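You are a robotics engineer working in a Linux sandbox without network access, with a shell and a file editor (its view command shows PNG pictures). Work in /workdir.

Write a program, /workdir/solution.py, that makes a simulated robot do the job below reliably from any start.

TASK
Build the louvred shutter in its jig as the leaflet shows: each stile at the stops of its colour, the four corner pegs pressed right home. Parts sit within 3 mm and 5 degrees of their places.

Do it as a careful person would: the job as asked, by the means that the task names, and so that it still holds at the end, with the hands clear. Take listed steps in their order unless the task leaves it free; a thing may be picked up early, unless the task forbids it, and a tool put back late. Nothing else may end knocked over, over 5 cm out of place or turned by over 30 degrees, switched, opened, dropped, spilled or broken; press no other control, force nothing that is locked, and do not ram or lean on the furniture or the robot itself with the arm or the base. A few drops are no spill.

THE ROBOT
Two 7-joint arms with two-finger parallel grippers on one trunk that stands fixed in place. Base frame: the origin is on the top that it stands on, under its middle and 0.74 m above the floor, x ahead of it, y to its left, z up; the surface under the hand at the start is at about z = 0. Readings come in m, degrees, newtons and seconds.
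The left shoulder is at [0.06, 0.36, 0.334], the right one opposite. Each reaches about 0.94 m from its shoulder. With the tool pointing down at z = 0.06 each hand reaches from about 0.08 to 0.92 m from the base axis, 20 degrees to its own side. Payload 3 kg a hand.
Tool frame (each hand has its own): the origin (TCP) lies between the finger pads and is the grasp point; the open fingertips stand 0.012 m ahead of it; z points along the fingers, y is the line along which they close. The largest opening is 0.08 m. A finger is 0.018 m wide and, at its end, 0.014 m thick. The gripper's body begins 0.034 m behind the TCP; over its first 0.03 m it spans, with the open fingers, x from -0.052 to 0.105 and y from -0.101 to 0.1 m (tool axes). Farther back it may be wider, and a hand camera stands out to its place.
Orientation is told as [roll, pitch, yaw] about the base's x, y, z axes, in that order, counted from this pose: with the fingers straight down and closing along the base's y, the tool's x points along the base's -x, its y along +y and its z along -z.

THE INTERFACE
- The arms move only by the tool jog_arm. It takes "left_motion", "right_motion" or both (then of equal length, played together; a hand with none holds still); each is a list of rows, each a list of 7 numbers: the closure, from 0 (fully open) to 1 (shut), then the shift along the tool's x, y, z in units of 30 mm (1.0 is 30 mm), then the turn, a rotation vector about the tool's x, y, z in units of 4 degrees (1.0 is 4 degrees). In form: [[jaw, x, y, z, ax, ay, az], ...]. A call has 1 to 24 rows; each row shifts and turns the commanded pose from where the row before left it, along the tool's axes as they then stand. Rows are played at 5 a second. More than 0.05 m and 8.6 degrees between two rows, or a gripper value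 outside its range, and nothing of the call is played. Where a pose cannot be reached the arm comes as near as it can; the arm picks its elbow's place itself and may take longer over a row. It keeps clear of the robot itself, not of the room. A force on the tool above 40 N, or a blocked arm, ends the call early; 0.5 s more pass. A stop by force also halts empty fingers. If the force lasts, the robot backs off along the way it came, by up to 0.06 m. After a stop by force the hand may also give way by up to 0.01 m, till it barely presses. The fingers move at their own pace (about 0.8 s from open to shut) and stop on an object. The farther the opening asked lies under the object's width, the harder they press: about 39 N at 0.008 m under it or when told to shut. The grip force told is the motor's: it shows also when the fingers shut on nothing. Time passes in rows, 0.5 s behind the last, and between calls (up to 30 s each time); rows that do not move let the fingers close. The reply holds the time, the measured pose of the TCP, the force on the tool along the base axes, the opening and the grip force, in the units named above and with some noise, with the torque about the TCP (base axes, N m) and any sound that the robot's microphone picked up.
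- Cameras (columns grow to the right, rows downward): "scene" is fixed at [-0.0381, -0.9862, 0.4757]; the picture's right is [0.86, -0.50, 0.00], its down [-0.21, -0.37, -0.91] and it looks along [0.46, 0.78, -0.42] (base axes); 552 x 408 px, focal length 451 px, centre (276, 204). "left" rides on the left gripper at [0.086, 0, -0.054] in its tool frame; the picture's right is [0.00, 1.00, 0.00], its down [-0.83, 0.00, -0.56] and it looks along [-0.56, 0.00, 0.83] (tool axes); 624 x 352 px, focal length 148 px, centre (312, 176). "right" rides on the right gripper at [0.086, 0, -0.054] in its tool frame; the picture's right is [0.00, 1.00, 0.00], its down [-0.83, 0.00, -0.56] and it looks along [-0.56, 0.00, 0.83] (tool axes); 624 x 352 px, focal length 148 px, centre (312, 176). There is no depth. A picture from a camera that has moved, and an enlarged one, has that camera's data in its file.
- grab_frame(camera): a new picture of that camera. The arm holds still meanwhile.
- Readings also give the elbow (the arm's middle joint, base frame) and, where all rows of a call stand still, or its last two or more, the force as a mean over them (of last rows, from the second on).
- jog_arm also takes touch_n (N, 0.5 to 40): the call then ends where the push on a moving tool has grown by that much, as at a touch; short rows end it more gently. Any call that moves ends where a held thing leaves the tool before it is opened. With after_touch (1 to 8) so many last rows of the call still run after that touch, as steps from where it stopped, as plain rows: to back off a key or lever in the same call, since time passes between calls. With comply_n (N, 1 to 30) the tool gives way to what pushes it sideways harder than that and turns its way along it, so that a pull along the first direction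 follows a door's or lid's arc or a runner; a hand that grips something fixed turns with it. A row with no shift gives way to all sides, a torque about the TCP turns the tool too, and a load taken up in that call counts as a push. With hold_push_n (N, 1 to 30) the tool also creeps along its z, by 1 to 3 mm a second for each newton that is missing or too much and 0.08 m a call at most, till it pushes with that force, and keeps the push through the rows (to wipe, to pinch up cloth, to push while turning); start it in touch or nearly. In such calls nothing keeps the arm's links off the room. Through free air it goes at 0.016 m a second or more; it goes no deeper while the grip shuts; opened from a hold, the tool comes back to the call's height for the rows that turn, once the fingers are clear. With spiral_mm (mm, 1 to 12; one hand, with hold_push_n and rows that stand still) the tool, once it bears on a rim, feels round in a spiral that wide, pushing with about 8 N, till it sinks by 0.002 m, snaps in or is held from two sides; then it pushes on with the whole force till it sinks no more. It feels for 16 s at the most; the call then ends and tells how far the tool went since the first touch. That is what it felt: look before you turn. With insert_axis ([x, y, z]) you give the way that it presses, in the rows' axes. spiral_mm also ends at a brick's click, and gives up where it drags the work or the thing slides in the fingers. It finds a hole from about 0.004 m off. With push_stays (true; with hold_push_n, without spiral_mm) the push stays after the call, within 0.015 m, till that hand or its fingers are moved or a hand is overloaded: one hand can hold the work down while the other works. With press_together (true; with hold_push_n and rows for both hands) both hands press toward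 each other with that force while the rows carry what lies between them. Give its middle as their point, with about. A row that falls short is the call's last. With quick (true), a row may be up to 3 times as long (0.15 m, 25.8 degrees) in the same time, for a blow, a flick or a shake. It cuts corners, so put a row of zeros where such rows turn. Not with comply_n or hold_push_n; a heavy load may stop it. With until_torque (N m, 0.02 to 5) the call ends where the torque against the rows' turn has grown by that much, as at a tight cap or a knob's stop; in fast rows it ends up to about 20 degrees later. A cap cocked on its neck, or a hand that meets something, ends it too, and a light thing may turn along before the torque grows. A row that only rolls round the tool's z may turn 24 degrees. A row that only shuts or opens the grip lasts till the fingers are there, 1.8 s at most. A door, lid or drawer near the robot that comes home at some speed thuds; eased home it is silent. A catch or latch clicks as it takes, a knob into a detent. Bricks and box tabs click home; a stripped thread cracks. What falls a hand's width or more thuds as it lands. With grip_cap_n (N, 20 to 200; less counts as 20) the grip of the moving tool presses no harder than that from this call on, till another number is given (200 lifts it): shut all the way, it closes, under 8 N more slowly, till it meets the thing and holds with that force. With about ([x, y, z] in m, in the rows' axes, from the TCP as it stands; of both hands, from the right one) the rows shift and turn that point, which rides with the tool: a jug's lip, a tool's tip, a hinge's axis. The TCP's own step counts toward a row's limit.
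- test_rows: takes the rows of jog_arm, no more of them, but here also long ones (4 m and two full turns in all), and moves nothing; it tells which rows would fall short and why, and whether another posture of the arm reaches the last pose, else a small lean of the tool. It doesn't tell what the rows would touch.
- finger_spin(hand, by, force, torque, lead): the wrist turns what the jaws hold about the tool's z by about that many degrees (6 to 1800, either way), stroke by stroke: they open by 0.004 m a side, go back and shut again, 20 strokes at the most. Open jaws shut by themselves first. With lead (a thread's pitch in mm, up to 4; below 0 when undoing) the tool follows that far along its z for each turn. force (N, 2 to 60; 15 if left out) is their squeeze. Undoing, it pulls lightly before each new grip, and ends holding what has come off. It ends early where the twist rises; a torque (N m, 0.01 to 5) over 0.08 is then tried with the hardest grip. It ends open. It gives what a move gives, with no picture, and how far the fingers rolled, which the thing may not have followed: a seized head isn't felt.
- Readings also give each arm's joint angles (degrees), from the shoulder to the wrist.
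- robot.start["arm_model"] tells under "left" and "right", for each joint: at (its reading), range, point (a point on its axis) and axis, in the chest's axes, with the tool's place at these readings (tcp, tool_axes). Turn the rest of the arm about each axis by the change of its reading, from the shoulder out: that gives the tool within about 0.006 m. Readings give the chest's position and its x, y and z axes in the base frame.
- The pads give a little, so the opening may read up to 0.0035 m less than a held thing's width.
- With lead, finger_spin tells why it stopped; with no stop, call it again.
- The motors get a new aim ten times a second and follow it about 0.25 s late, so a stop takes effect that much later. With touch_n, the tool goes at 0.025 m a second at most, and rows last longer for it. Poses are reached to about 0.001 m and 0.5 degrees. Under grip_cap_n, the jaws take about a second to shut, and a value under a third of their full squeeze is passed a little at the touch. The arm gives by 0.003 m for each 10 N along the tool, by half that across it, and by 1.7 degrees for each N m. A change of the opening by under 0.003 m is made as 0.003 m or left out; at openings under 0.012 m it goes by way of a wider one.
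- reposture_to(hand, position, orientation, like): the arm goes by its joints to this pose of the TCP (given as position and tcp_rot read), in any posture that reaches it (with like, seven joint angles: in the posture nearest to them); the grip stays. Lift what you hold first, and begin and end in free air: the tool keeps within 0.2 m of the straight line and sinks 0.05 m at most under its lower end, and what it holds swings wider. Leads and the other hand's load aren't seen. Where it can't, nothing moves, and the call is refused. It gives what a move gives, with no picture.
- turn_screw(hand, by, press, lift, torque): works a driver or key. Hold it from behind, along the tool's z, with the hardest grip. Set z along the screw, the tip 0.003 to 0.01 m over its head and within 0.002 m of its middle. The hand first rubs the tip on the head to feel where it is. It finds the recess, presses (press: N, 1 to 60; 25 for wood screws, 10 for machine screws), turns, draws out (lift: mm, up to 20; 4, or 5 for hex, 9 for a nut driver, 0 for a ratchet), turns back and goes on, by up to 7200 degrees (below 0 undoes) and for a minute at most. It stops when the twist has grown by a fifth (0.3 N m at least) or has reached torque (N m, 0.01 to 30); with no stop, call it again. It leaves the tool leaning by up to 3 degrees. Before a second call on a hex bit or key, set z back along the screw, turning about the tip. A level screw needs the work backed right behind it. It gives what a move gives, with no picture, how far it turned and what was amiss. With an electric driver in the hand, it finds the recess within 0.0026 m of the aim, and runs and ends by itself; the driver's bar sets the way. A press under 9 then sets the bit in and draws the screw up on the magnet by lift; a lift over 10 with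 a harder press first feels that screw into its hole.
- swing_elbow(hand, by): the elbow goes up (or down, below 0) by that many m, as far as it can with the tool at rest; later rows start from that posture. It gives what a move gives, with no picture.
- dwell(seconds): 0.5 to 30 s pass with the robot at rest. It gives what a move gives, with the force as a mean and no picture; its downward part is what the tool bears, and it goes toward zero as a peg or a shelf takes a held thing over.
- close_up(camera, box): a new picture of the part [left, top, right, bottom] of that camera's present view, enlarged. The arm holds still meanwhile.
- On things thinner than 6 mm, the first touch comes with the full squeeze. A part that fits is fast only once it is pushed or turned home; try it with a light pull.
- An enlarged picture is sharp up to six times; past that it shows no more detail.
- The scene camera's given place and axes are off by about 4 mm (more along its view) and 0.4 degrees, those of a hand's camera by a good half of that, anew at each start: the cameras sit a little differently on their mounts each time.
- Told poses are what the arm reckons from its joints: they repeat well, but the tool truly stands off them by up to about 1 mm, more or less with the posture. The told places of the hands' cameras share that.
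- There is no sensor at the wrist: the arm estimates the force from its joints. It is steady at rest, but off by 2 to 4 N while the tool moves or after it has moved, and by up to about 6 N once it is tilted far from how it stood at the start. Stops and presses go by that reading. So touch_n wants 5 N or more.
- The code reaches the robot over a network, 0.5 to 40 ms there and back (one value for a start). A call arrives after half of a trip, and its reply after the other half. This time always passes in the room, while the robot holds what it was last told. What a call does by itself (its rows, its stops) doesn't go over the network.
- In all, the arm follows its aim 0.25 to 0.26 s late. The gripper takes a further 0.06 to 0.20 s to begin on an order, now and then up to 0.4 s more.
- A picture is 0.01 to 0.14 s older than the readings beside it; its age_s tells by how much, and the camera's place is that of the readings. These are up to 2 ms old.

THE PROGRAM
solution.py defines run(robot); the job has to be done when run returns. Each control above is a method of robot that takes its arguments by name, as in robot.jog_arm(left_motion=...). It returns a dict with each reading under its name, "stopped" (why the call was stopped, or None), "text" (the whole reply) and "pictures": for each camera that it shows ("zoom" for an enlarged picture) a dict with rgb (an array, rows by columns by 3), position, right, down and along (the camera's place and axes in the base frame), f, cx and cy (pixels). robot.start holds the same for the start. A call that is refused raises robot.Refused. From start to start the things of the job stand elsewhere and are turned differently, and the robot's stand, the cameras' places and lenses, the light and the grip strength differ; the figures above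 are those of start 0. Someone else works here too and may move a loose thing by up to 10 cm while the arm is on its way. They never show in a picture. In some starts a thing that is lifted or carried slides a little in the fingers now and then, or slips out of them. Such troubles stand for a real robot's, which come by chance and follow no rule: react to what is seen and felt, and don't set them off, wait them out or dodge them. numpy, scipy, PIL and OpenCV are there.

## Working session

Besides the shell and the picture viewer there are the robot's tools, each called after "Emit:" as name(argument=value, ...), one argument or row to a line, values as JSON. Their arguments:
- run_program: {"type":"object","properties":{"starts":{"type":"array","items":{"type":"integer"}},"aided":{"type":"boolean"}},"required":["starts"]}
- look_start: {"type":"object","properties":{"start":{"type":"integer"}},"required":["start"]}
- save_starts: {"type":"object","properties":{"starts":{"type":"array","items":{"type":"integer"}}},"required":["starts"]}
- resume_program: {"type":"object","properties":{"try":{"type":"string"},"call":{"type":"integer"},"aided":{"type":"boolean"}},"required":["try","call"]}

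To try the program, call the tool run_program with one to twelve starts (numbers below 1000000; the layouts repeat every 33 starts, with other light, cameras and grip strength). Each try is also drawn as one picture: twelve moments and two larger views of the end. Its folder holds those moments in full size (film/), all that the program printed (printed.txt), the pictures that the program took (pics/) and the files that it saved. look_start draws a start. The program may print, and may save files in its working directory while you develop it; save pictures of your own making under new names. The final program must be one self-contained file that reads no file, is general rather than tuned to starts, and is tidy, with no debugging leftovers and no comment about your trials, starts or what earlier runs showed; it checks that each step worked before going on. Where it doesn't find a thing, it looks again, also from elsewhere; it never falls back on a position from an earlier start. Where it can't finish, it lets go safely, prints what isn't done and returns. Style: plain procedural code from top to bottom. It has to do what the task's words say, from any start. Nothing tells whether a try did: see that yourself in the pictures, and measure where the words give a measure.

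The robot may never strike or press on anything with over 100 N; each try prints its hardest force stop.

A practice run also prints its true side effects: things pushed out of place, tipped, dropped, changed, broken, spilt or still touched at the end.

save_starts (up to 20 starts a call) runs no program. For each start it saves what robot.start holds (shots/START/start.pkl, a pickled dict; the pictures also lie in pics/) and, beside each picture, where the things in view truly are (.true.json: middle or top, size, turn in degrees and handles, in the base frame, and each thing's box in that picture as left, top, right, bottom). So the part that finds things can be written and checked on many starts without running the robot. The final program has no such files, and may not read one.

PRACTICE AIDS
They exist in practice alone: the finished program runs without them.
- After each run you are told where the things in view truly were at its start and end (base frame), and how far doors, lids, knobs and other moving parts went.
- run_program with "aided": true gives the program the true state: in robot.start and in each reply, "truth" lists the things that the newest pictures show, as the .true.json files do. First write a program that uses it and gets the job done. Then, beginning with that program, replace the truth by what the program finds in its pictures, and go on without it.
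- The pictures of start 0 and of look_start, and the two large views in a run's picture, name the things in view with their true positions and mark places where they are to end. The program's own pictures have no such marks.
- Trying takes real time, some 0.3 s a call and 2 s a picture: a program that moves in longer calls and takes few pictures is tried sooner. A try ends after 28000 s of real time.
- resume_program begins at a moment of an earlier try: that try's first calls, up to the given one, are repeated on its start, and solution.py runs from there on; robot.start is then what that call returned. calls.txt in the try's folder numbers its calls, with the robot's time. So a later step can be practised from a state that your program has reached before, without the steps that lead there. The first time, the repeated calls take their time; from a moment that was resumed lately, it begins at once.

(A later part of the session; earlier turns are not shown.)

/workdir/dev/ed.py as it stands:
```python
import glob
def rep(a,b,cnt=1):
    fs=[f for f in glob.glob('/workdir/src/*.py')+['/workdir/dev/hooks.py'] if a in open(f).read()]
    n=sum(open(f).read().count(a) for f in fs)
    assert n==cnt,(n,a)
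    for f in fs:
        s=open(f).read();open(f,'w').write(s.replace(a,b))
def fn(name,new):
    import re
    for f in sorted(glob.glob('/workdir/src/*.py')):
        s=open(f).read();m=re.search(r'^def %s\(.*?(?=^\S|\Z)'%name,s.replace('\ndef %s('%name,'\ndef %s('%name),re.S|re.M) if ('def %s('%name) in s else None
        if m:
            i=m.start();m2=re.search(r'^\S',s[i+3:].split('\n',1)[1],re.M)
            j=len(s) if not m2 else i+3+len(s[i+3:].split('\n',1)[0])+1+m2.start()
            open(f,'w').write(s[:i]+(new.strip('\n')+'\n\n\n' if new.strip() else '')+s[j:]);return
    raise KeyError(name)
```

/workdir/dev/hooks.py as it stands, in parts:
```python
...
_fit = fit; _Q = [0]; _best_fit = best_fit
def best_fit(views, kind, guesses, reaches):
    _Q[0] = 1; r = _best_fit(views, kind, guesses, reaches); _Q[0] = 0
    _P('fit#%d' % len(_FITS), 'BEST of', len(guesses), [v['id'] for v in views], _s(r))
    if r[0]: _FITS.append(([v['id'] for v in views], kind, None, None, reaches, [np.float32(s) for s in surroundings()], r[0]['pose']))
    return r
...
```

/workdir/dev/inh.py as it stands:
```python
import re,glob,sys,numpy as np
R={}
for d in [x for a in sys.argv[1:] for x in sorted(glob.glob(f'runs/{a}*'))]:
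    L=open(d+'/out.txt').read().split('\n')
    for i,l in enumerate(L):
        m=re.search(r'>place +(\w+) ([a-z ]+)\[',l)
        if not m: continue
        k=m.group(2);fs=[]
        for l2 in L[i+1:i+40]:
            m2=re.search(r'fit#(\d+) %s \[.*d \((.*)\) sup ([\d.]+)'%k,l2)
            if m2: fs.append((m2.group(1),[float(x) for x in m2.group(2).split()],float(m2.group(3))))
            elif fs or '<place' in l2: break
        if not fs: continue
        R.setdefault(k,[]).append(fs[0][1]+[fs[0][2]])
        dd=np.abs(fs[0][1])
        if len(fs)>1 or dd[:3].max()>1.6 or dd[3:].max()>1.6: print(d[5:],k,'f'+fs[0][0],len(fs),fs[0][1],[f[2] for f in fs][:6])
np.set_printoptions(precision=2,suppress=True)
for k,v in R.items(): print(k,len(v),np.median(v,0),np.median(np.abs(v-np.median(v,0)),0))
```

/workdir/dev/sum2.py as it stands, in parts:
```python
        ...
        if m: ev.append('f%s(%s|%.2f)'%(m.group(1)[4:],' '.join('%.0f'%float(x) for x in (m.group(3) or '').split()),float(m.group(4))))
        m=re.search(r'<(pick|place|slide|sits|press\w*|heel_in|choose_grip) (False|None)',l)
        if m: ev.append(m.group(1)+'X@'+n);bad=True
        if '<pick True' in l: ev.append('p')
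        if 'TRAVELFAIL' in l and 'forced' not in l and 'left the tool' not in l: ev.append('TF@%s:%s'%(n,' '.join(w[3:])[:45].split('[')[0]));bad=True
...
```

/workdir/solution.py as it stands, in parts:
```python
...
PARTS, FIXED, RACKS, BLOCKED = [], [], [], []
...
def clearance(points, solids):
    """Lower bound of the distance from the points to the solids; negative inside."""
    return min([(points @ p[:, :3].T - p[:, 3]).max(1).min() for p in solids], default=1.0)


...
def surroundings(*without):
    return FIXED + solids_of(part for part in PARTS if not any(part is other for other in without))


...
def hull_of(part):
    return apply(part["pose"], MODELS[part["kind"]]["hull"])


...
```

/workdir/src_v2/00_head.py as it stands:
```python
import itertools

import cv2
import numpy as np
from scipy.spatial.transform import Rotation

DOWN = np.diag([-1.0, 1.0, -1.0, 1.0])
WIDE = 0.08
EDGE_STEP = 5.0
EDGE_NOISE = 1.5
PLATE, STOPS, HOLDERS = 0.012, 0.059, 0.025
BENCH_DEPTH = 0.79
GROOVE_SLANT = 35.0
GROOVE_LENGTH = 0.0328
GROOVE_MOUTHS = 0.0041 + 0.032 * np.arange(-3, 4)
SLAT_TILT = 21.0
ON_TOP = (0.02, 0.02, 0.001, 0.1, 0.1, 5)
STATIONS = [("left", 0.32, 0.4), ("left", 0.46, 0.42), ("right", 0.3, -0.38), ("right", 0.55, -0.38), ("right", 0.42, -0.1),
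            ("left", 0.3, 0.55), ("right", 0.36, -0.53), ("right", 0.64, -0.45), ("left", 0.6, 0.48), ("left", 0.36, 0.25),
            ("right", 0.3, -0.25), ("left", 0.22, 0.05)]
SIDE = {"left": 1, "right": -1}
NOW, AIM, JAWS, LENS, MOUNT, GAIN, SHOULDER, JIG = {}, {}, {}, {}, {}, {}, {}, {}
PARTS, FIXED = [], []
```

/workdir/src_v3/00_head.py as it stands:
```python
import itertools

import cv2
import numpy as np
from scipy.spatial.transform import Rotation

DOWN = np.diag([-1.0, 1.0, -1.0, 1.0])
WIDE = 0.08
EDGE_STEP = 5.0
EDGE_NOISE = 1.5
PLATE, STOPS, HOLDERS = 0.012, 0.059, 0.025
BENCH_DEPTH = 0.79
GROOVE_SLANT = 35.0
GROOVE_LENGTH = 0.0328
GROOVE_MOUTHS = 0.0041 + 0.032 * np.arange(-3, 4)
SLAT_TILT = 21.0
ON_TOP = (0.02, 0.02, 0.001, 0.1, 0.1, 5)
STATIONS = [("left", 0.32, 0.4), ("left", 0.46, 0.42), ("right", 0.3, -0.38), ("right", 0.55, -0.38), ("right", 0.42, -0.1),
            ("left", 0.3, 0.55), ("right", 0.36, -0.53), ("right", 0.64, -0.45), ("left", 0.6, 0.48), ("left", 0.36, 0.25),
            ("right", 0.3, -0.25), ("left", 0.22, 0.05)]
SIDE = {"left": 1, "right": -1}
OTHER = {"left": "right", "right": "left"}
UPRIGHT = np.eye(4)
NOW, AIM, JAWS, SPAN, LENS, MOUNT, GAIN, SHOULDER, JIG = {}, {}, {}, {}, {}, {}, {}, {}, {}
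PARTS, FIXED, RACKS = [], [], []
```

Emit:
run_program(
  starts=[9,26,31,8],
)

```text
start 9: the program crashed; ended at 746 s after 487 calls; force stops 0; side effects: none; picture: runs/021_start9/film.png
truly, at the start (base frame, m): front shutter stile middle [0.395, 0.354, 0.018], turned -2.0 degrees; cover strip middle [0.37, 0.415, 0.005], turned 0.0 degrees; shutter rail middle [0.42, -0.301, 0.023], turned -4.0 degrees; back shutter stile middle [0.332, 0.275, 0.018], turned -4.0 degrees; cover strip middle [0.346, 0.508, 0.005], turned 9.0 degrees; shutter rail middle [0.612, -0.286, 0.023], turned -24.0 degrees; louvre slat middle [0.29, -0.213, 0.023], turned -90.0 degrees; louvre slat middle [0.29, -0.247, 0.023], turned -90.0 degrees; louvre slat middle [0.29, -0.281, 0.023], turned -90.0 degrees; louvre slat middle [0.29, -0.315, 0.023], turned -90.0 degrees; louvre slat middle [0.29, -0.349, 0.023], turned -90.0 degrees; louvre slat middle [0.29, -0.383, 0.023], turned -90.0 degrees; louvre slat middle [0.29, -0.417, 0.023], turned -90.0 degrees; corner peg middle [0.267, -0.485, 0.034], turned -90.0 degrees; corner peg middle [0.309, -0.485, 0.034], turned -90.0 degrees; corner peg middle [0.351, -0.485, 0.034], turned -90.0 degrees
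truly, at the end (base frame, m): front shutter stile middle [0.238, 0.03, 0.03], turned -90.0 degrees; cover strip middle [0.432, 0.03, 0.052], turned -90.0 degrees; shutter rail middle [0.335, 0.18, 0.035], turned 90.0 degrees; back shutter stile middle [0.432, 0.03, 0.03], turned -90.0 degrees; cover strip middle [0.238, 0.03, 0.052], turned -90.0 degrees; shutter rail middle [0.335, -0.12, 0.035], turned -90.0 degrees; louvre slat middle [0.335, 0.132, 0.032], turned -90.0 degrees; louvre slat middle [0.335, 0.1, 0.032], turned -90.0 degrees; louvre slat middle [0.334, 0.068, 0.032], turned -90.0 degrees; louvre slat middle [0.334, 0.036, 0.032], turned -90.0 degrees; louvre slat middle [0.335, 0.004, 0.032], turned -90.0 degrees; louvre slat middle [0.335, -0.028, 0.032], turned -90.0 degrees; louvre slat middle [0.335, -0.06, 0.032], turned -90.0 degrees; corner peg middle [0.267, -0.485, 0.034], turned -90.0 degrees; corner peg middle [0.309, -0.485, 0.034], turned -90.0 degrees; corner peg middle [0.502, 0.029, 0.004], turned 21.0 degrees
Traceback (most recent call last):
  File "solution.py", line 1559, in run
    try: _run(_R(robot))
         ~~~~^^^^^^^^^^^
  File "solution.py", line 1480, in run
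    if install(robot, done):
       ~~~~~~~^^^^^^^^^^^^^
  File "solution.py", line 1521, in g
    try: r = f(*a, **k)
             ~^^^^^^^^^
  File "solution.py", line 1470, in install
    search(robot, part)
    ~~~~~~^^^^^^^^^^^^^
  File "solution.py", line 1521, in g
    try: r = f(*a, **k)
             ~^^^^^^^^^
  File "solution.py", line 1093, in search
    spot_fallen(robot, hand, part["kind"], x, y)
    ~~~~~~~~~~~^^^^^^^^^^^^^^^^^^^^^^^^^^^^^^^^^
  File "solution.py", line 1521, in g
    try: r = f(*a, **k)
             ~^^^^^^^^^
  File "solution.py", line 1052, in spot_fallen
    part, backing = best_fit(views, kind, fallen_guesses(views, kind, area), (0.008, 0.005, 0.003, 0.0015))
                    ~~~~~~~~^^^^^^^^^^^^^^^^^^^^^^^^^^^^^^^^^^^^^^^^^^^^^^^^^^^^^^^^^^^^^^^^^^^^^^^^^^^^^^^
  File "solution.py", line 1546, in best_fit
    _Q[0] = 1; r = _best_fit(views, kind, guesses, reaches); _Q[0] = 0
                   ~~~~~~~~~^^^^^^^^^^^^^^^^^^^^^^^^^^^^^^^
  File "solution.py", line 1043, in best_fit
    return max([item for item in parts if not taken(item[0]) and rests(item[0])], key=lambda item: item[1], default=(None, 0.0))
                                                                 ^^^^^
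NameError: name 'rests' is not defined

start 26: the program ran to its end; ended at 993 s after 618 calls; force stops 1, the hardest at 40 N; side effects: none; picture: runs/021_start26/film.png
truly, at the start (base frame, m): front shutter stile middle [0.305, 0.346, 0.018], turned 5.0 degrees; cover strip middle [0.382, 0.424, 0.005], turned -1.0 degrees; shutter rail middle [0.425, -0.288, 0.023], turned 4.0 degrees; back shutter stile middle [0.34, 0.261, 0.018], turned 1.0 degrees; cover strip middle [0.295, 0.506, 0.005], turned -9.0 degrees; shutter rail middle [0.585, -0.398, 0.023], turned 118.0 degrees; louvre slat middle [0.29, -0.213, 0.023], turned -90.0 degrees; louvre slat middle [0.29, -0.247, 0.023], turned -90.0 degrees; louvre slat middle [0.29, -0.281, 0.023], turned -90.0 degrees; louvre slat middle [0.29, -0.315, 0.023], turned -90.0 degrees; louvre slat middle [0.29, -0.349, 0.023], turned -90.0 degrees; louvre slat middle [0.29, -0.383, 0.023], turned -90.0 degrees; louvre slat middle [0.29, -0.417, 0.023], turned -90.0 degrees; corner peg middle [0.267, -0.485, 0.034], turned -90.0 degrees; corner peg middle [0.309, -0.485, 0.034], turned -90.0 degrees; corner peg middle [0.351, -0.485, 0.034], turned -90.0 degrees
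truly, at the end (base frame, m): front shutter stile middle [0.238, 0.03, 0.03], turned -90.0 degrees; cover strip middle [0.432, 0.03, 0.052], turned -90.0 degrees; shutter rail middle [0.335, 0.18, 0.035], turned 90.0 degrees; back shutter stile middle [0.432, 0.03, 0.03], turned -90.0 degrees; cover strip middle [0.239, 0.03, 0.052], turned -90.0 degrees; shutter rail middle [0.335, -0.12, 0.035], turned 90.0 degrees; louvre slat middle [0.335, 0.132, 0.032], turned -90.0 degrees; louvre slat middle [0.335, 0.1, 0.032], turned -90.0 degrees; louvre slat middle [0.336, 0.068, 0.032], turned -90.0 degrees; louvre slat middle [0.334, 0.036, 0.032], turned -90.0 degrees; louvre slat middle [0.335, 0.004, 0.032], turned -90.0 degrees; louvre slat middle [0.335, -0.028, 0.032], turned -90.0 degrees; louvre slat middle [0.335, -0.06, 0.032], turned -90.0 degrees; corner peg middle [0.239, -0.12, 0.045], turned -1.0 degrees; corner peg middle [0.432, 0.18, 0.045], turned 1.0 degrees; corner peg middle [0.432, -0.12, 0.045], turned -29.0 degrees
The shutter is built.

start 31: the program ran to its end; ended at 1044 s after 655 calls; force stops 0; side effects: none; picture: runs/021_start31/film.png
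truly, at the start (base frame, m): front shutter stile middle [0.408, 0.339, 0.018], turned 0.0 degrees; cover strip middle [0.371, 0.413, 0.005], turned -1.0 degrees; shutter rail middle [0.421, -0.319, 0.023], turned 4.0 degrees; back shutter stile middle [0.403, 0.275, 0.018], turned 3.0 degrees; cover strip middle [0.381, 0.515, 0.005], turned 7.0 degrees; shutter rail middle [0.646, -0.442, 0.023], turned 24.0 degrees; louvre slat middle [0.29, -0.213, 0.023], turned -90.0 degrees; louvre slat middle [0.29, -0.247, 0.023], turned -90.0 degrees; louvre slat middle [0.29, -0.281, 0.023], turned -90.0 degrees; louvre slat middle [0.29, -0.315, 0.023], turned -90.0 degrees; louvre slat middle [0.29, -0.349, 0.023], turned -90.0 degrees; louvre slat middle [0.29, -0.383, 0.023], turned -90.0 degrees; louvre slat middle [0.29, -0.417, 0.023], turned -90.0 degrees; corner peg middle [0.267, -0.485, 0.034], turned -90.0 degrees; corner peg middle [0.309, -0.485, 0.034], turned -90.0 degrees; corner peg middle [0.351, -0.485, 0.034], turned -90.0 degrees
truly, at the end (base frame, m): front shutter stile middle [0.238, 0.03, 0.03], turned -90.0 degrees; cover strip middle [0.432, 0.03, 0.052], turned -90.0 degrees; shutter rail middle [0.335, 0.18, 0.035], turned 90.0 degrees; back shutter stile middle [0.432, 0.03, 0.03], turned -90.0 degrees; cover strip middle [0.238, 0.03, 0.052], turned -90.0 degrees; shutter rail middle [0.335, -0.12, 0.035], turned 90.0 degrees; louvre slat middle [0.335, 0.132, 0.032], turned -90.0 degrees; louvre slat middle [0.335, -0.06, 0.032], turned -90.0 degrees; louvre slat middle [0.335, 0.1, 0.032], turned -90.0 degrees; louvre slat middle [0.334, 0.068, 0.032], turned -90.0 degrees; louvre slat middle [0.334, 0.036, 0.032], turned -90.0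 degrees; louvre slat middle [0.334, 0.004, 0.032], turned -90.0 degrees; louvre slat middle [0.335, -0.028, 0.032], turned -90.0 degrees; corner peg middle [0.238, -0.119, 0.045], turned 0.0 degrees; corner peg middle [0.432, 0.18, 0.045], turned 1.0 degrees; corner peg middle [0.432, -0.119, 0.045], turned -34.0 degrees
The shutter is built.

start 8: the program ran to its end; ended at 919 s after 566 calls; force stops 1, the hardest at 40 N; side effects: none; picture: runs/021_start8/film.png
truly, at the start (base frame, m): front shutter stile middle [0.316, 0.348, 0.018], turned -1.0 degrees; cover strip middle [0.415, 0.411, 0.005], turned 0.0 degrees; shutter rail middle [0.453, -0.309, 0.023], turned -5.0 degrees; back shutter stile middle [0.324, 0.259, 0.018], turned 4.0 degrees; cover strip middle [0.387, 0.495, 0.005], turned 172.0 degrees; shutter rail middle [0.569, -0.295, 0.023], turned -157.0 degrees; louvre slat middle [0.29, -0.213, 0.023], turned -90.0 degrees; louvre slat middle [0.29, -0.247, 0.023], turned -90.0 degrees; louvre slat middle [0.29, -0.281, 0.023], turned -90.0 degrees; louvre slat middle [0.29, -0.315, 0.023], turned -90.0 degrees; louvre slat middle [0.29, -0.349, 0.023], turned -90.0 degrees; louvre slat middle [0.29, -0.383, 0.023], turned -90.0 degrees; louvre slat middle [0.29, -0.417, 0.023], turned -90.0 degrees; corner peg middle [0.267, -0.485, 0.034], turned -90.0 degrees; corner peg middle [0.309, -0.485, 0.034], turned -90.0 degrees; corner peg middle [0.351, -0.485, 0.034], turned -90.0 degrees
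truly, at the end (base frame, m): front shutter stile middle [0.238, 0.03, 0.03], turned -90.0 degrees; cover strip middle [0.432, 0.03, 0.052], turned -90.0 degrees; shutter rail middle [0.335, 0.18, 0.035], turned 90.0 degrees; back shutter stile middle [0.432, 0.03, 0.03], turned -90.0 degrees; cover strip middle [0.238, 0.03, 0.052], turned 90.0 degrees; shutter rail middle [0.335, -0.12, 0.035], turned 90.0 degrees; louvre slat middle [0.334, 0.132, 0.032], turned 90.0 degrees; louvre slat middle [0.335, 0.1, 0.032], turned -90.0 degrees; louvre slat middle [0.334, 0.068, 0.032], turned -90.0 degrees; louvre slat middle [0.334, 0.036, 0.032], turned -90.0 degrees; louvre slat middle [0.334, 0.004, 0.032], turned -90.0 degrees; louvre slat middle [0.334, -0.028, 0.032], turned -90.0 degrees; louvre slat middle [0.335, -0.06, 0.032], turned -90.0 degrees; corner peg middle [0.238, -0.12, 0.045], turned 0.0 degrees; corner peg middle [0.432, 0.18, 0.045], turned 0.0 degrees; corner peg middle [0.432, -0.12, 0.045], turned -30.0 degrees
The shutter is built.
```

```bash
cd /workdir && cat > dev/t1.py <<'E'
exec(open('dev/ed.py').read())
rep('''def best_fit(views, kind, guesses, reaches):
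    """''','''def rests(part):
    """Whether the part lies on the bench or on something known, rather than under the bench or in mid air."""
    lowest = hull_of(part)[:, 2].min()
    return lowest > -0.004 and min(lowest, clearance(hull_of(part), surroundings() + RACKS)) < 0.01


def best_fit(views, kind, guesses, reaches):
    """''')
s=open('/workdir/dev/sum2.py').read().replace('|heel_in','')
s=s.replace("        if '<pick True'","        if \"'touch_n': 8\" in l and 'TOUCH' in l and ' o 0.0' not in l: ev.append('c@'+n);bad=True\n        if '<pick True'")
open('/workdir/dev/sum2.py','w').write(s)
E
python3 dev/t1.py; cat > dev/lint.py <<'E'
import symtable,builtins,sys
src=open('solution.py').read();t=symtable.symtable(src,'s','exec');top={s.get_name() for s in t.get_symbols() if s.is_assigned() or s.is_imported()};used=set()
def go(t):
    for s in t.get_symbols():
        if s.is_global() and s.is_referenced(): used.add(s.get_name())
    for c in t.get_children(): go(c)
go(t)
print('undefined',[n for n in used if n not in top and not hasattr(builtins,n)],'unused',[n for n in top if n not in used and n[0]!='_' and n not in('run','os')])
E
cat > dev/build.sh <<'E'
cd /workdir; cat src/*.py > solution.py; [ "$1" = final ] || cat dev/hooks.py $@ >> solution.py; python3 dev/lint.py
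E
sh dev/build.sh; python3 dev/sum2.py 021; for d in runs/021*; do grep "<touch_off" $d/out.txt | awk '{printf "%s ",$4}'; echo; done; python3 dev/inh.py 021 | grep "021.*stile"
```

```text
undefined [] unused ['unproject']
== runs/021_start26
  [0]@93 pickX@97 p c@127 c@128 c@134 c@140 c@146 c@170 OK
  [3]@246 p c@274 OK
  [11]@443 p c@464 OK
  [13]@500 p c@516 40N@526 OK
== runs/021_start31
  [0]@103 p c@128 c@129 c@135 c@141 OK
  [2]@191 p c@216 c@222 c@228 OK
  [3]@250 p c@279 OK
  [11]@478 p c@497 OK
== runs/021_start8
  [2]@160 p c@184 OK
  [12]@416 p c@436 OK
  [13]@447 p 40N@478 OK
  [16]@537 p c@554 OK
== runs/021_start9
  [3]@213 p c@239 OK
  [10]@384 p c@400 OK
  [11]@405 p c@427 OK
  [12]@438 p c@456 OK
NameError: name 'rests' is not defined

0.0025 0.0026 0.0029 0.0021 0.0029 0.0025 0.0021 
0.0015 0.0030 0.0026 0.0006 0.0025 0.0034 
0.0027 0.0025 0.0031 0.0029 0.0032 0.0033 
0.0025 0.0024 0.0035 0.0028 0.0025 0.0025 
021_start26 blue stile f47 25 [0.1, -1.1, -3.2, -6.6, -0.3, -1.7] [0.33, 0.52, 0.13, 0.2, 0.29, 0.4]
021_start26 red stile f75 1 [-0.8, -5.4, -0.1, -10.6, 0.0, 0.6] [0.96]
021_start8 red stile f31 1 [-0.0, -7.0, 0.4, -13.3, 0.0, -0.1] [0.95]
```

```bash
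cd /workdir && wc -l src/*.py && cat src/00_head.py src/10_geometry.py src/20_models.py
```

```text
   30 src/00_head.py
  135 src/10_geometry.py
  153 src/20_models.py
  219 src/30_vision.py
  109 src/40_motion.py
  263 src/50_planning.py
  231 src/60_finding.py
  357 src/70_job.py
 1497 total
import contextlib
import itertools

import cv2
import numpy as np
from scipy import ndimage
from scipy.spatial.transform import Rotation

DOWN = np.diag([-1.0, 1.0, -1.0, 1.0])
WIDE = 0.08
EDGE_STEP = 5.0
EDGE_NOISE = 1.5
PLATE, STOPS, HOLDERS = 0.012, 0.059, 0.025
BENCH_DEPTH = 0.79
GROOVE_SLANT = 35.0
GROOVE_LENGTH = 0.0328
GROOVE_MOUTHS = 0.0041 + 0.032 * np.arange(-3, 4)
SLAT_TILT = 21.0
DIP_TILT, INSET, PLAY = 3.0, 0.0025, 0.0005
ON_TOP = (0.02, 0.02, 0.001, 0.1, 0.1, 5)
STATIONS = [("left", 0.32, 0.4), ("left", 0.46, 0.42), ("right", 0.3, -0.38), ("right", 0.55, -0.38), ("right", 0.42, -0.1),
            ("left", 0.3, 0.55), ("right", 0.36, -0.53), ("right", 0.64, -0.45), ("left", 0.6, 0.48), ("left", 0.36, 0.25),
            ("right", 0.3, -0.25), ("left", 0.22, 0.05)]
SIDE = {"left": 1, "right": -1}
OTHER = {"left": "right", "right": "left"}
UPRIGHT = np.eye(4)
NOW, AIM, JAWS, SPAN, LENS, MOUNT, GAIN, SHOULDER, JIG = {}, {}, {}, {}, {}, {}, {}, {}, {}
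PARTS, FIXED, RACKS, BLOCKED = [], [], [], []


# ---------------------------------------------------------------- poses and solids

def shift(x=0.0, y=0.0, z=0.0):
    pose = np.eye(4)
    pose[:3, 3] = x, y, z
    return pose


def turn(axis, degrees):
    pose = np.eye(4)
    pose[:3, :3] = Rotation.from_euler(axis, degrees, degrees=True).as_matrix()
    return pose


def twist(x):
    """The pose for a shift (m) and a rotation vector (rad)."""
    pose = shift(*x[:3])
    pose[:3, :3] = cv2.Rodrigues(np.array(x[3:6], float))[0]
    return pose


def inverse(pose):
    back = np.eye(4)
    back[:3, :3] = pose[:3, :3].T
    back[:3, 3] = -pose[:3, :3].T @ pose[:3, 3]
    return back


def apply(pose, points):
    return np.asarray(points, float) @ pose[:3, :3].T + pose[:3, 3]


def difference(first, second):
    """Shift and rotation vector, in base axes, that lead from the first pose to the second."""
    spin = Rotation.from_matrix(second[:3, :3] @ first[:3, :3].T).as_rotvec()
    return np.r_[second[:3, 3] - first[:3, 3], spin]


def nudged(pose, change):
    """The pose shifted, and turned about its own origin, in base axes."""
    moved = twist(change)
    moved[:3, 3] += pose[:3, 3]
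    moved[:3, :3] = moved[:3, :3] @ pose[:3, :3]
    return moved


def apart(first, second):
    """Distance (m) and angle (degrees) between two poses."""
    change = difference(first, second)
    return np.linalg.norm(change[:3]), np.degrees(np.linalg.norm(change[3:]))


def heading(pose):
    return np.degrees(np.arctan2(pose[1, 0], pose[0, 0]))


def block(low, high, chamfer=0.0):
    """A box as half spaces (normal, offset); its top edges may be chamfered."""
    planes = [np.r_[axis, high[i]] for i, axis in enumerate(np.eye(3))]
    planes += [np.r_[-axis, -low[i]] for i, axis in enumerate(np.eye(3))]
    if chamfer:
        planes += [(planes[i] + planes[2] - [0, 0, 0, chamfer]) / np.sqrt(2) for i in (0, 1, 3, 4)]
    return np.array(planes)


def placed(solids, pose):
    moved = []
    for planes in solids:
        normals = planes[:, :3] @ pose[:3, :3].T
        moved.append(np.c_[normals, planes[:, 3] + normals @ pose[:3, 3]])
    return moved


def hidden(points, eye, solids):
    """Which of the points have a solid between them and the eye."""
    blocked = np.zeros(len(points), bool)
    rays = eye - points
    for planes in solids:
        height = points @ planes[:, :3].T - planes[:, 3] + 0.0001
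        rate = rays @ planes[:, :3].T + 1e-12
        crossing = -height / rate
        enter = np.where(rate < 0, crossing, 0.0).max(1).clip(0)
        leave = np.where(rate > 0, crossing, 1.0).min(1).clip(None, 1)
        blocked |= enter < leave
    return blocked


def clearance(points, solids):
    """Lower bound of the distance from the points to the solids; negative inside."""
    return min([(points @ p[:, :3].T - p[:, 3]).max(1).min() for p in solids], default=1.0)


def chain(points, closed=False):
    points = list(points) + (list(points[:1]) if closed else [])
    return list(zip(points[:-1], points[1:]))


def corners(low, high, z, inset=0.0):
    x0, y0, x1, y1 = low[0] + inset, low[1] + inset, high[0] - inset, high[1] - inset
    return [(x0, y0, z), (x1, y0, z), (x1, y1, z), (x0, y1, z)]


def block_edges(low, high, chamfer=0.0):
    foot, brow = corners(low, high, low[2]), corners(low, high, high[2] - chamfer)
    edges = chain(foot, True) + chain(brow, True) + list(zip(foot, brow))
    if chamfer:
        edges += chain(corners(low, high, high[2], chamfer), True)
    return edges


def profile_edges(profile, half_width):
    """Edges of an (x, z) outline drawn out along y."""
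    near, far = ([(x, side * half_width, z) for x, z in profile] for side in (-1, 1))
    return chain(near, True) + chain(far, True) + list(zip(near, far))


def ring(x, y, z, radius):
    angles = np.arange(20) * np.pi / 10
    radius /= np.cos(np.pi / 20)
    return chain([(x + radius * np.cos(a), y + radius * np.sin(a), z) for a in angles], True)


def shape(edges, solids, spacing=0.003):
    """A model: points along its edges, their directions, and its solids."""
    points, directions, numbers = [], [], []
    for number, (start, end) in enumerate(np.array(edges, float)):
        length = np.linalg.norm(end - start)
        count = max(1, int(round(length / spacing)))
        points += [start + (end - start) * (i + 0.5) / count for i in range(count)]
        directions += [(end - start) / length] * count
        numbers += [number] * count
    return dict(points=np.array(points), directions=np.array(directions), numbers=np.array(numbers),
                hull=np.vstack([np.reshape(edges, (-1, 3))[::2], points[::4]]), solids=solids)


# ---------------------------------------------------------------- the kit
# Every part has its origin under its middle, x along its length and z up.
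# A probe is (colour, weight, z, x0, x1, y0, y1): a patch that should show that colour, or should not.

def outline_probes(colour, z, half_length, half_width):
    sides = [(colour, -0.2, z, -half_length, half_length, y - 0.003, y + 0.003)
             for y in (-half_width - 0.005, half_width + 0.005)]
    ends = [(colour, weight, z, side * x - 0.006, side * x + 0.006, -half_width, half_width)
            for side in (-1, 1) for x, weight in ((half_length + 0.007, -0.12), (half_length - 0.007, 0.12))]
    return [(colour, 1.0, z, -half_length, half_length, -half_width, half_width)] + sides + ends


def stile_model(colour, side):
    """The grooves are cut into the face toward side * y."""
    profile = [(0.17, 0), (0.17, 0.01), (0.1295, 0.01), (0.1295, 0.035)]
    edges = profile_edges(profile + [(-x, z) for x, z in profile[::-1]], 0.018)
    edges += ring(0.15, 0, 0.01, 0.00425) + ring(-0.15, 0, 0.01, 0.00425)
    slope = -np.array([np.sin(np.radians(GROOVE_SLANT)), 0, np.cos(np.radians(GROOVE_SLANT))])
    for x in GROOVE_MOUTHS:
        mouth = np.array([(x - 0.0043, side * 0.018, 0.035), (x - 0.0043, side * 0.009, 0.035),
                          (x + 0.0043, side * 0.009, 0.035), (x + 0.0043, side * 0.018, 0.035)])
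        edges += chain([mouth[0] + 0.028 * slope, *mouth, mouth[3] + 0.033 * slope])
    edges += [((-0.025, side * y, 0.035), (0.025, side * y, 0.035)) for y in (-0.014, 0.004)]
    edges += [((x, -side * 0.01, 0.035), (x, 0, 0.035)) for x in (-0.03, 0.03)]
    solids = [block((-0.17, -0.018, 0), (0.17, 0.018, 0.01)), block((-0.1295, -0.018, 0), (0.1295, 0.018, 0.035))]
    probes = [(colour, 1.0, 0.035, -0.029, 0.029, -side * 0.005 - 0.008, -side * 0.005 + 0.008),
              ("wood", 0.3, 0.035, -0.03, 0.03, side * 0.01 - 0.005, side * 0.01 + 0.005)]
    probes += [("wood", 0.5, 0.035, x - 0.047, x + 0.047, -0.017, 0.017) for x in (-0.08, 0.08)]
    leans = [shift(y=side * 0.018) @ turn("x", -side * angle) @ shift(y=-side * 0.018) for angle in (0, 3, 6, 9)]
    return dict(shape(edges, solids), probes=probes, size=(0.34, 0.036, 0.035), period=360, turns=leans,
                colour="wood", rolls=(0, 90, -90), alike=[UPRIGHT])


def rail_model():
    profile = [(0.0785, 0), (0.0785, 0.01), (0.115, 0.01), (0.115, 0.035), (0.0785, 0.035), (0.0785, 0.045)]
    edges = profile_edges(profile + [(-x, z) for x, z in profile[::-1]], 0.02)
    edges += ring(0.097, 0, 0.035, 0.00455) + ring(-0.097, 0, 0.035, 0.00455)
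    solids = [block((-0.115, -0.02, 0.01), (0.115, 0.02, 0.035)), block((-0.0785, -0.02, 0), (0.0785, 0.02, 0.045))]
    return dict(shape(edges, solids), probes=outline_probes("wood", 0.04, 0.115, 0.02),
                size=(0.23, 0.04, 0.045), period=180, turns=[UPRIGHT, turn("z", 180)],
                colour="wood", rolls=(0, 90), alike=[UPRIGHT, turn("x", 180)])


def strip_model():
    low, high = (-0.17, -0.018, 0), (0.17, 0.018, 0.01)
    edges = block_edges(low, high) + ring(0.15, 0, 0.01, 0.00455) + ring(-0.15, 0, 0.01, 0.00455)
    return dict(shape(edges, [block(low, high)]), probes=outline_probes("wood", 0.01, 0.17, 0.018),
                size=(0.34, 0.036, 0.01), period=180, turns=[UPRIGHT, turn("z", 180)],
                colour="wood", rolls=(0,), alike=[UPRIGHT, turn("x", 180)])


def slat_edges(half_length):
    lines = [(y, z) for y in (-0.00304, 0.00304) for z in (0.001, 0.029)] + [(-0.002, 0.03), (0.002, 0.03)]
    return [((-half_length, y, z), (half_length, y, z)) for y, z in lines]


def slat_model():
    edges = slat_edges(0.085)
    for x in (-0.087, 0.087):
        edges += chain([(x, y, 0.0285) for y in np.linspace(-0.002, 0.002, 13)])
        edges += [((x, y, 0.002), (x, y, 0.028)) for y in (-0.003, 0.003)]
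    return dict(shape(edges, [block((-0.087, -0.003, 0), (0.087, 0.003, 0.03), 0.0015)], 0.002),
                probes=outline_probes("pale", 0.03, 0.087, 0.003),
                size=(0.174, 0.006, 0.03), period=180, turns=[UPRIGHT, turn("z", 180)],
                colour="pale", rolls=(90, 45, -45, 0), alike=[UPRIGHT, turn("x", 180)], level=0.008,
                holder=[block((x - 0.009, -0.019, -0.008), (x + 0.009, 0.019, 0.011)) for x in (-0.06, 0.06)])


def flat_slat_model(eye=(0, 0.1, 0)):
    """A slat that lies on a face: its ends, and the outline that is seen from the eye, a place in its frame."""
    section = np.array([(a * y, 0.015 + b * z) for y, z in ((0.003, 0.013), (0.0007, 0.015)) for a in (-1, 1) for b in (-1, 1)])
    rays = (section - eye[1:]) @ (1, 1j)
    outer = section[np.argsort(np.angle(rays / rays.mean()))[[0, -1]]]
    edges = [((-0.085, y, z), (0.085, y, z)) for y, z in outer]
    edges += [((x, y, 0.002), (x, y, 0.028)) for x in (-0.087, 0.087) for y in (-0.003, 0.003)]
    return dict(shape(edges, [block((-0.087, -0.003, 0.0015), (0.087, 0.003, 0.0285))], 0.002), outline=flat_slat_model)


def peg_model(eye=(0.1, 0, 0.1)):
    """Its edges are the outline that is seen from the eye, a place in the peg's frame."""
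    bearing, half = np.arctan2(eye[1], eye[0]), np.arccos(0.004 / max(np.hypot(*eye[:2]), 0.005))
    toward = np.array([np.cos(bearing), np.sin(bearing), 0])
    edges = [edge for z, radius in ((0.06, 0.0039), (0, 0.002)) for edge in ring(0, 0, z, radius)
             if np.mean(edge, 0) @ toward * np.sign(eye[2] - z) < 0.2 * radius]
    edges += [[(0.004 * np.cos(a), 0.004 * np.sin(a), z) for z in (0.007, 0.059)] for a in (bearing - half, bearing + half)]
    sides = np.array([(1, 0, 0, 0.0037), (0.949, 0, -0.316, 0.0018), (0, 0, 1, 0.06), (0, 0, -1, 0)])
    solid = np.vstack([placed([sides], turn("z", a))[0] for a in range(0, 360, 30)])
    probes = [("peg", 1.0, z, -0.002, 0.002, -0.002, 0.002) for z in (0.028, 0.038, 0.048, 0.059)]
    return dict(shape(edges, [solid], 0.0015), probes=probes, size=(0.008, 0.008, 0.06), period=1,
                turns=[turn("z", a) for a in range(0, 360, 30)], outline=peg_model,
                colour="peg", rolls=(0,), alike=[turn("z", a) for a in range(0, 360, 2)], level=0.004,
                holder=[block((-0.025, -0.025, -0.004), (0.025, 0.025, 0.019))],
                hull=np.vstack([corners((-0.003, -0.003), (0.003, 0.003), z) for z in np.linspace(0, 0.06, 7)]))


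def jig_model():
    """Its x leads from the red stops to the blue ones."""
    low, high = (-0.1346, -0.1896, 0), (0.1346, 0.1896, PLATE)
    edges = chain(corners(low, high, PLATE), True) + chain(corners((-0.0772, -0.1258), (0.0772, 0.1258), 0.017), True)
    solids, probes = [block(low, high), block((-0.0785, -0.127, 0), (0.0785, 0.127, 0.017), 0.0013)], []
    for mirror in ((1, 1, 1), (1, -1, 1), (-1, 1, 1), (-1, -1, 1)):
        for wall in ((0.085, 0.1705, PLATE), (0.133, 0.1881, STOPS)), ((0.1155, 0.13, PLATE), (0.133, 0.1705, STOPS)):
            low, high = np.sort(np.multiply(wall, mirror), axis=0)
            edges += block_edges(low, high - (0, 0, 0.0042)) + chain(corners(low, high, STOPS, 0.003), True)
            solids.append(block(low, high, 0.0042))
            probes.append(("blue" if mirror[0] > 0 else "red", 1.0, STOPS, low[0], high[0], low[1], high[1]))
    return dict(shape(edges, solids, 0.004), probes=probes, period=360)


def leaflet_model():
    """Its origin is the middle of the board's foot; the board leans back along x."""
    lean = turn("y", 30)
    edges = chain(apply(lean, [(0, -0.21, 0), (0, 0.21, 0), (0, 0.21, 0.304), (0, -0.21, 0.304)]), True)
    face = placed([np.array([[-1.0, 0, 0, 0]])], lean)[0]
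    solids = [np.vstack([block((0, -0.21, 0), (0.195, 0.21, 0.266)), face])]
    probes = [("white", 2.0, 0.0, 0.002, 0.014, -0.2, 0.2), ("white", -2.0, 0.0, -0.014, -0.002, -0.2, 0.2)]
    for x, _, z in apply(lean, [(0, 0, up) for up in (0.02, 0.08, 0.14)]):
        probes += [("white", weight, z, x - 0.004, x + 0.004, side * y - 0.008, side * y + 0.008)
                   for side in (-1, 1) for y, weight in ((0.2, 0.5), (0.22, -0.5))]
        probes.append(("white", 1.0, z, x - 0.01, x + 0.01, -0.2, 0.2))
    return dict(shape(edges, solids, 0.006), probes=probes, period=360)


MODELS = {"blue stile": stile_model("blue", -1), "red stile": stile_model("red", 1), "rail": rail_model(),
          "cover strip": strip_model(), "slat": slat_model(), "flat slat": flat_slat_model(),
          "louvre": shape(slat_edges(0.076), slat_model()["solids"]), "peg": peg_model(),
          "jig": jig_model(), "leaflet": leaflet_model()}

GRIPS = {"blue stile": (0.031, np.r_[0, 0.0145 + 0.032 * np.arange(-3, 3)]),
         "red stile": (0.031, np.r_[0, 0.0145 + 0.032 * np.arange(-3, 3)]),
         "rail": (0.04, 0.015 * np.arange(-4, 5)),
         "cover strip": (0.0135, 0.02 * np.arange(-4, 5)),
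         "slat": (0.032, (-0.015, 0.0, 0.015)),
         "peg": (0.061, (0.0,))}

SIDE_GRIPS = {"blue stile": (0.013, (-0.04, 0.04, -0.06, 0.06)), "red stile": (0.013, (-0.04, 0.04, -0.06, 0.06)),
              "rail": (0.015, (-0.04, 0.04, -0.06, 0.06)), "cover strip": (0.013, (-0.06, 0.06)),
              "slat": (0.01, (-0.045, 0.045, -0.06, 0.06, -0.076, 0.076)), "peg": (0.009, (0.011, 0.018))}

FEEDS = {"blue stile": (0.051, -0.001, 0.0015), "red stile": (0.051, -0.001, 0.0015), "rail": (0.041, -0.001, 0.0015),
         "cover strip": (0.016, -0.001, 0.0015), "slat": (0.014, 0.0, 0.002), "peg": (0.046, 0.003, 0.009)}

HOSTS = {"slat": ("blue stile", "red stile"), "peg": ("cover strip",)}

SEATS = ([("blue stile", shift(0.097, 0, PLATE) @ turn("z", -90)),
          ("red stile", shift(-0.097, 0, PLATE) @ turn("z", -90))]
         + [("rail", shift(0, y, PLATE)) for y in (0.15, -0.15)]
         + [("slat", shift(0, -x, PLATE + 0.035) @ turn("x", GROOVE_SLANT) @ shift(z=-GROOVE_LENGTH))
            for x in GROOVE_MOUTHS]
         + [("cover strip", shift(x, 0, PLATE + 0.035) @ turn("z", -90)) for x in (0.097, -0.097)]
         + [("peg", shift(x, y, PLATE + 0.003)) for y in (0.15, -0.15) for x in (0.097, -0.097)])
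```

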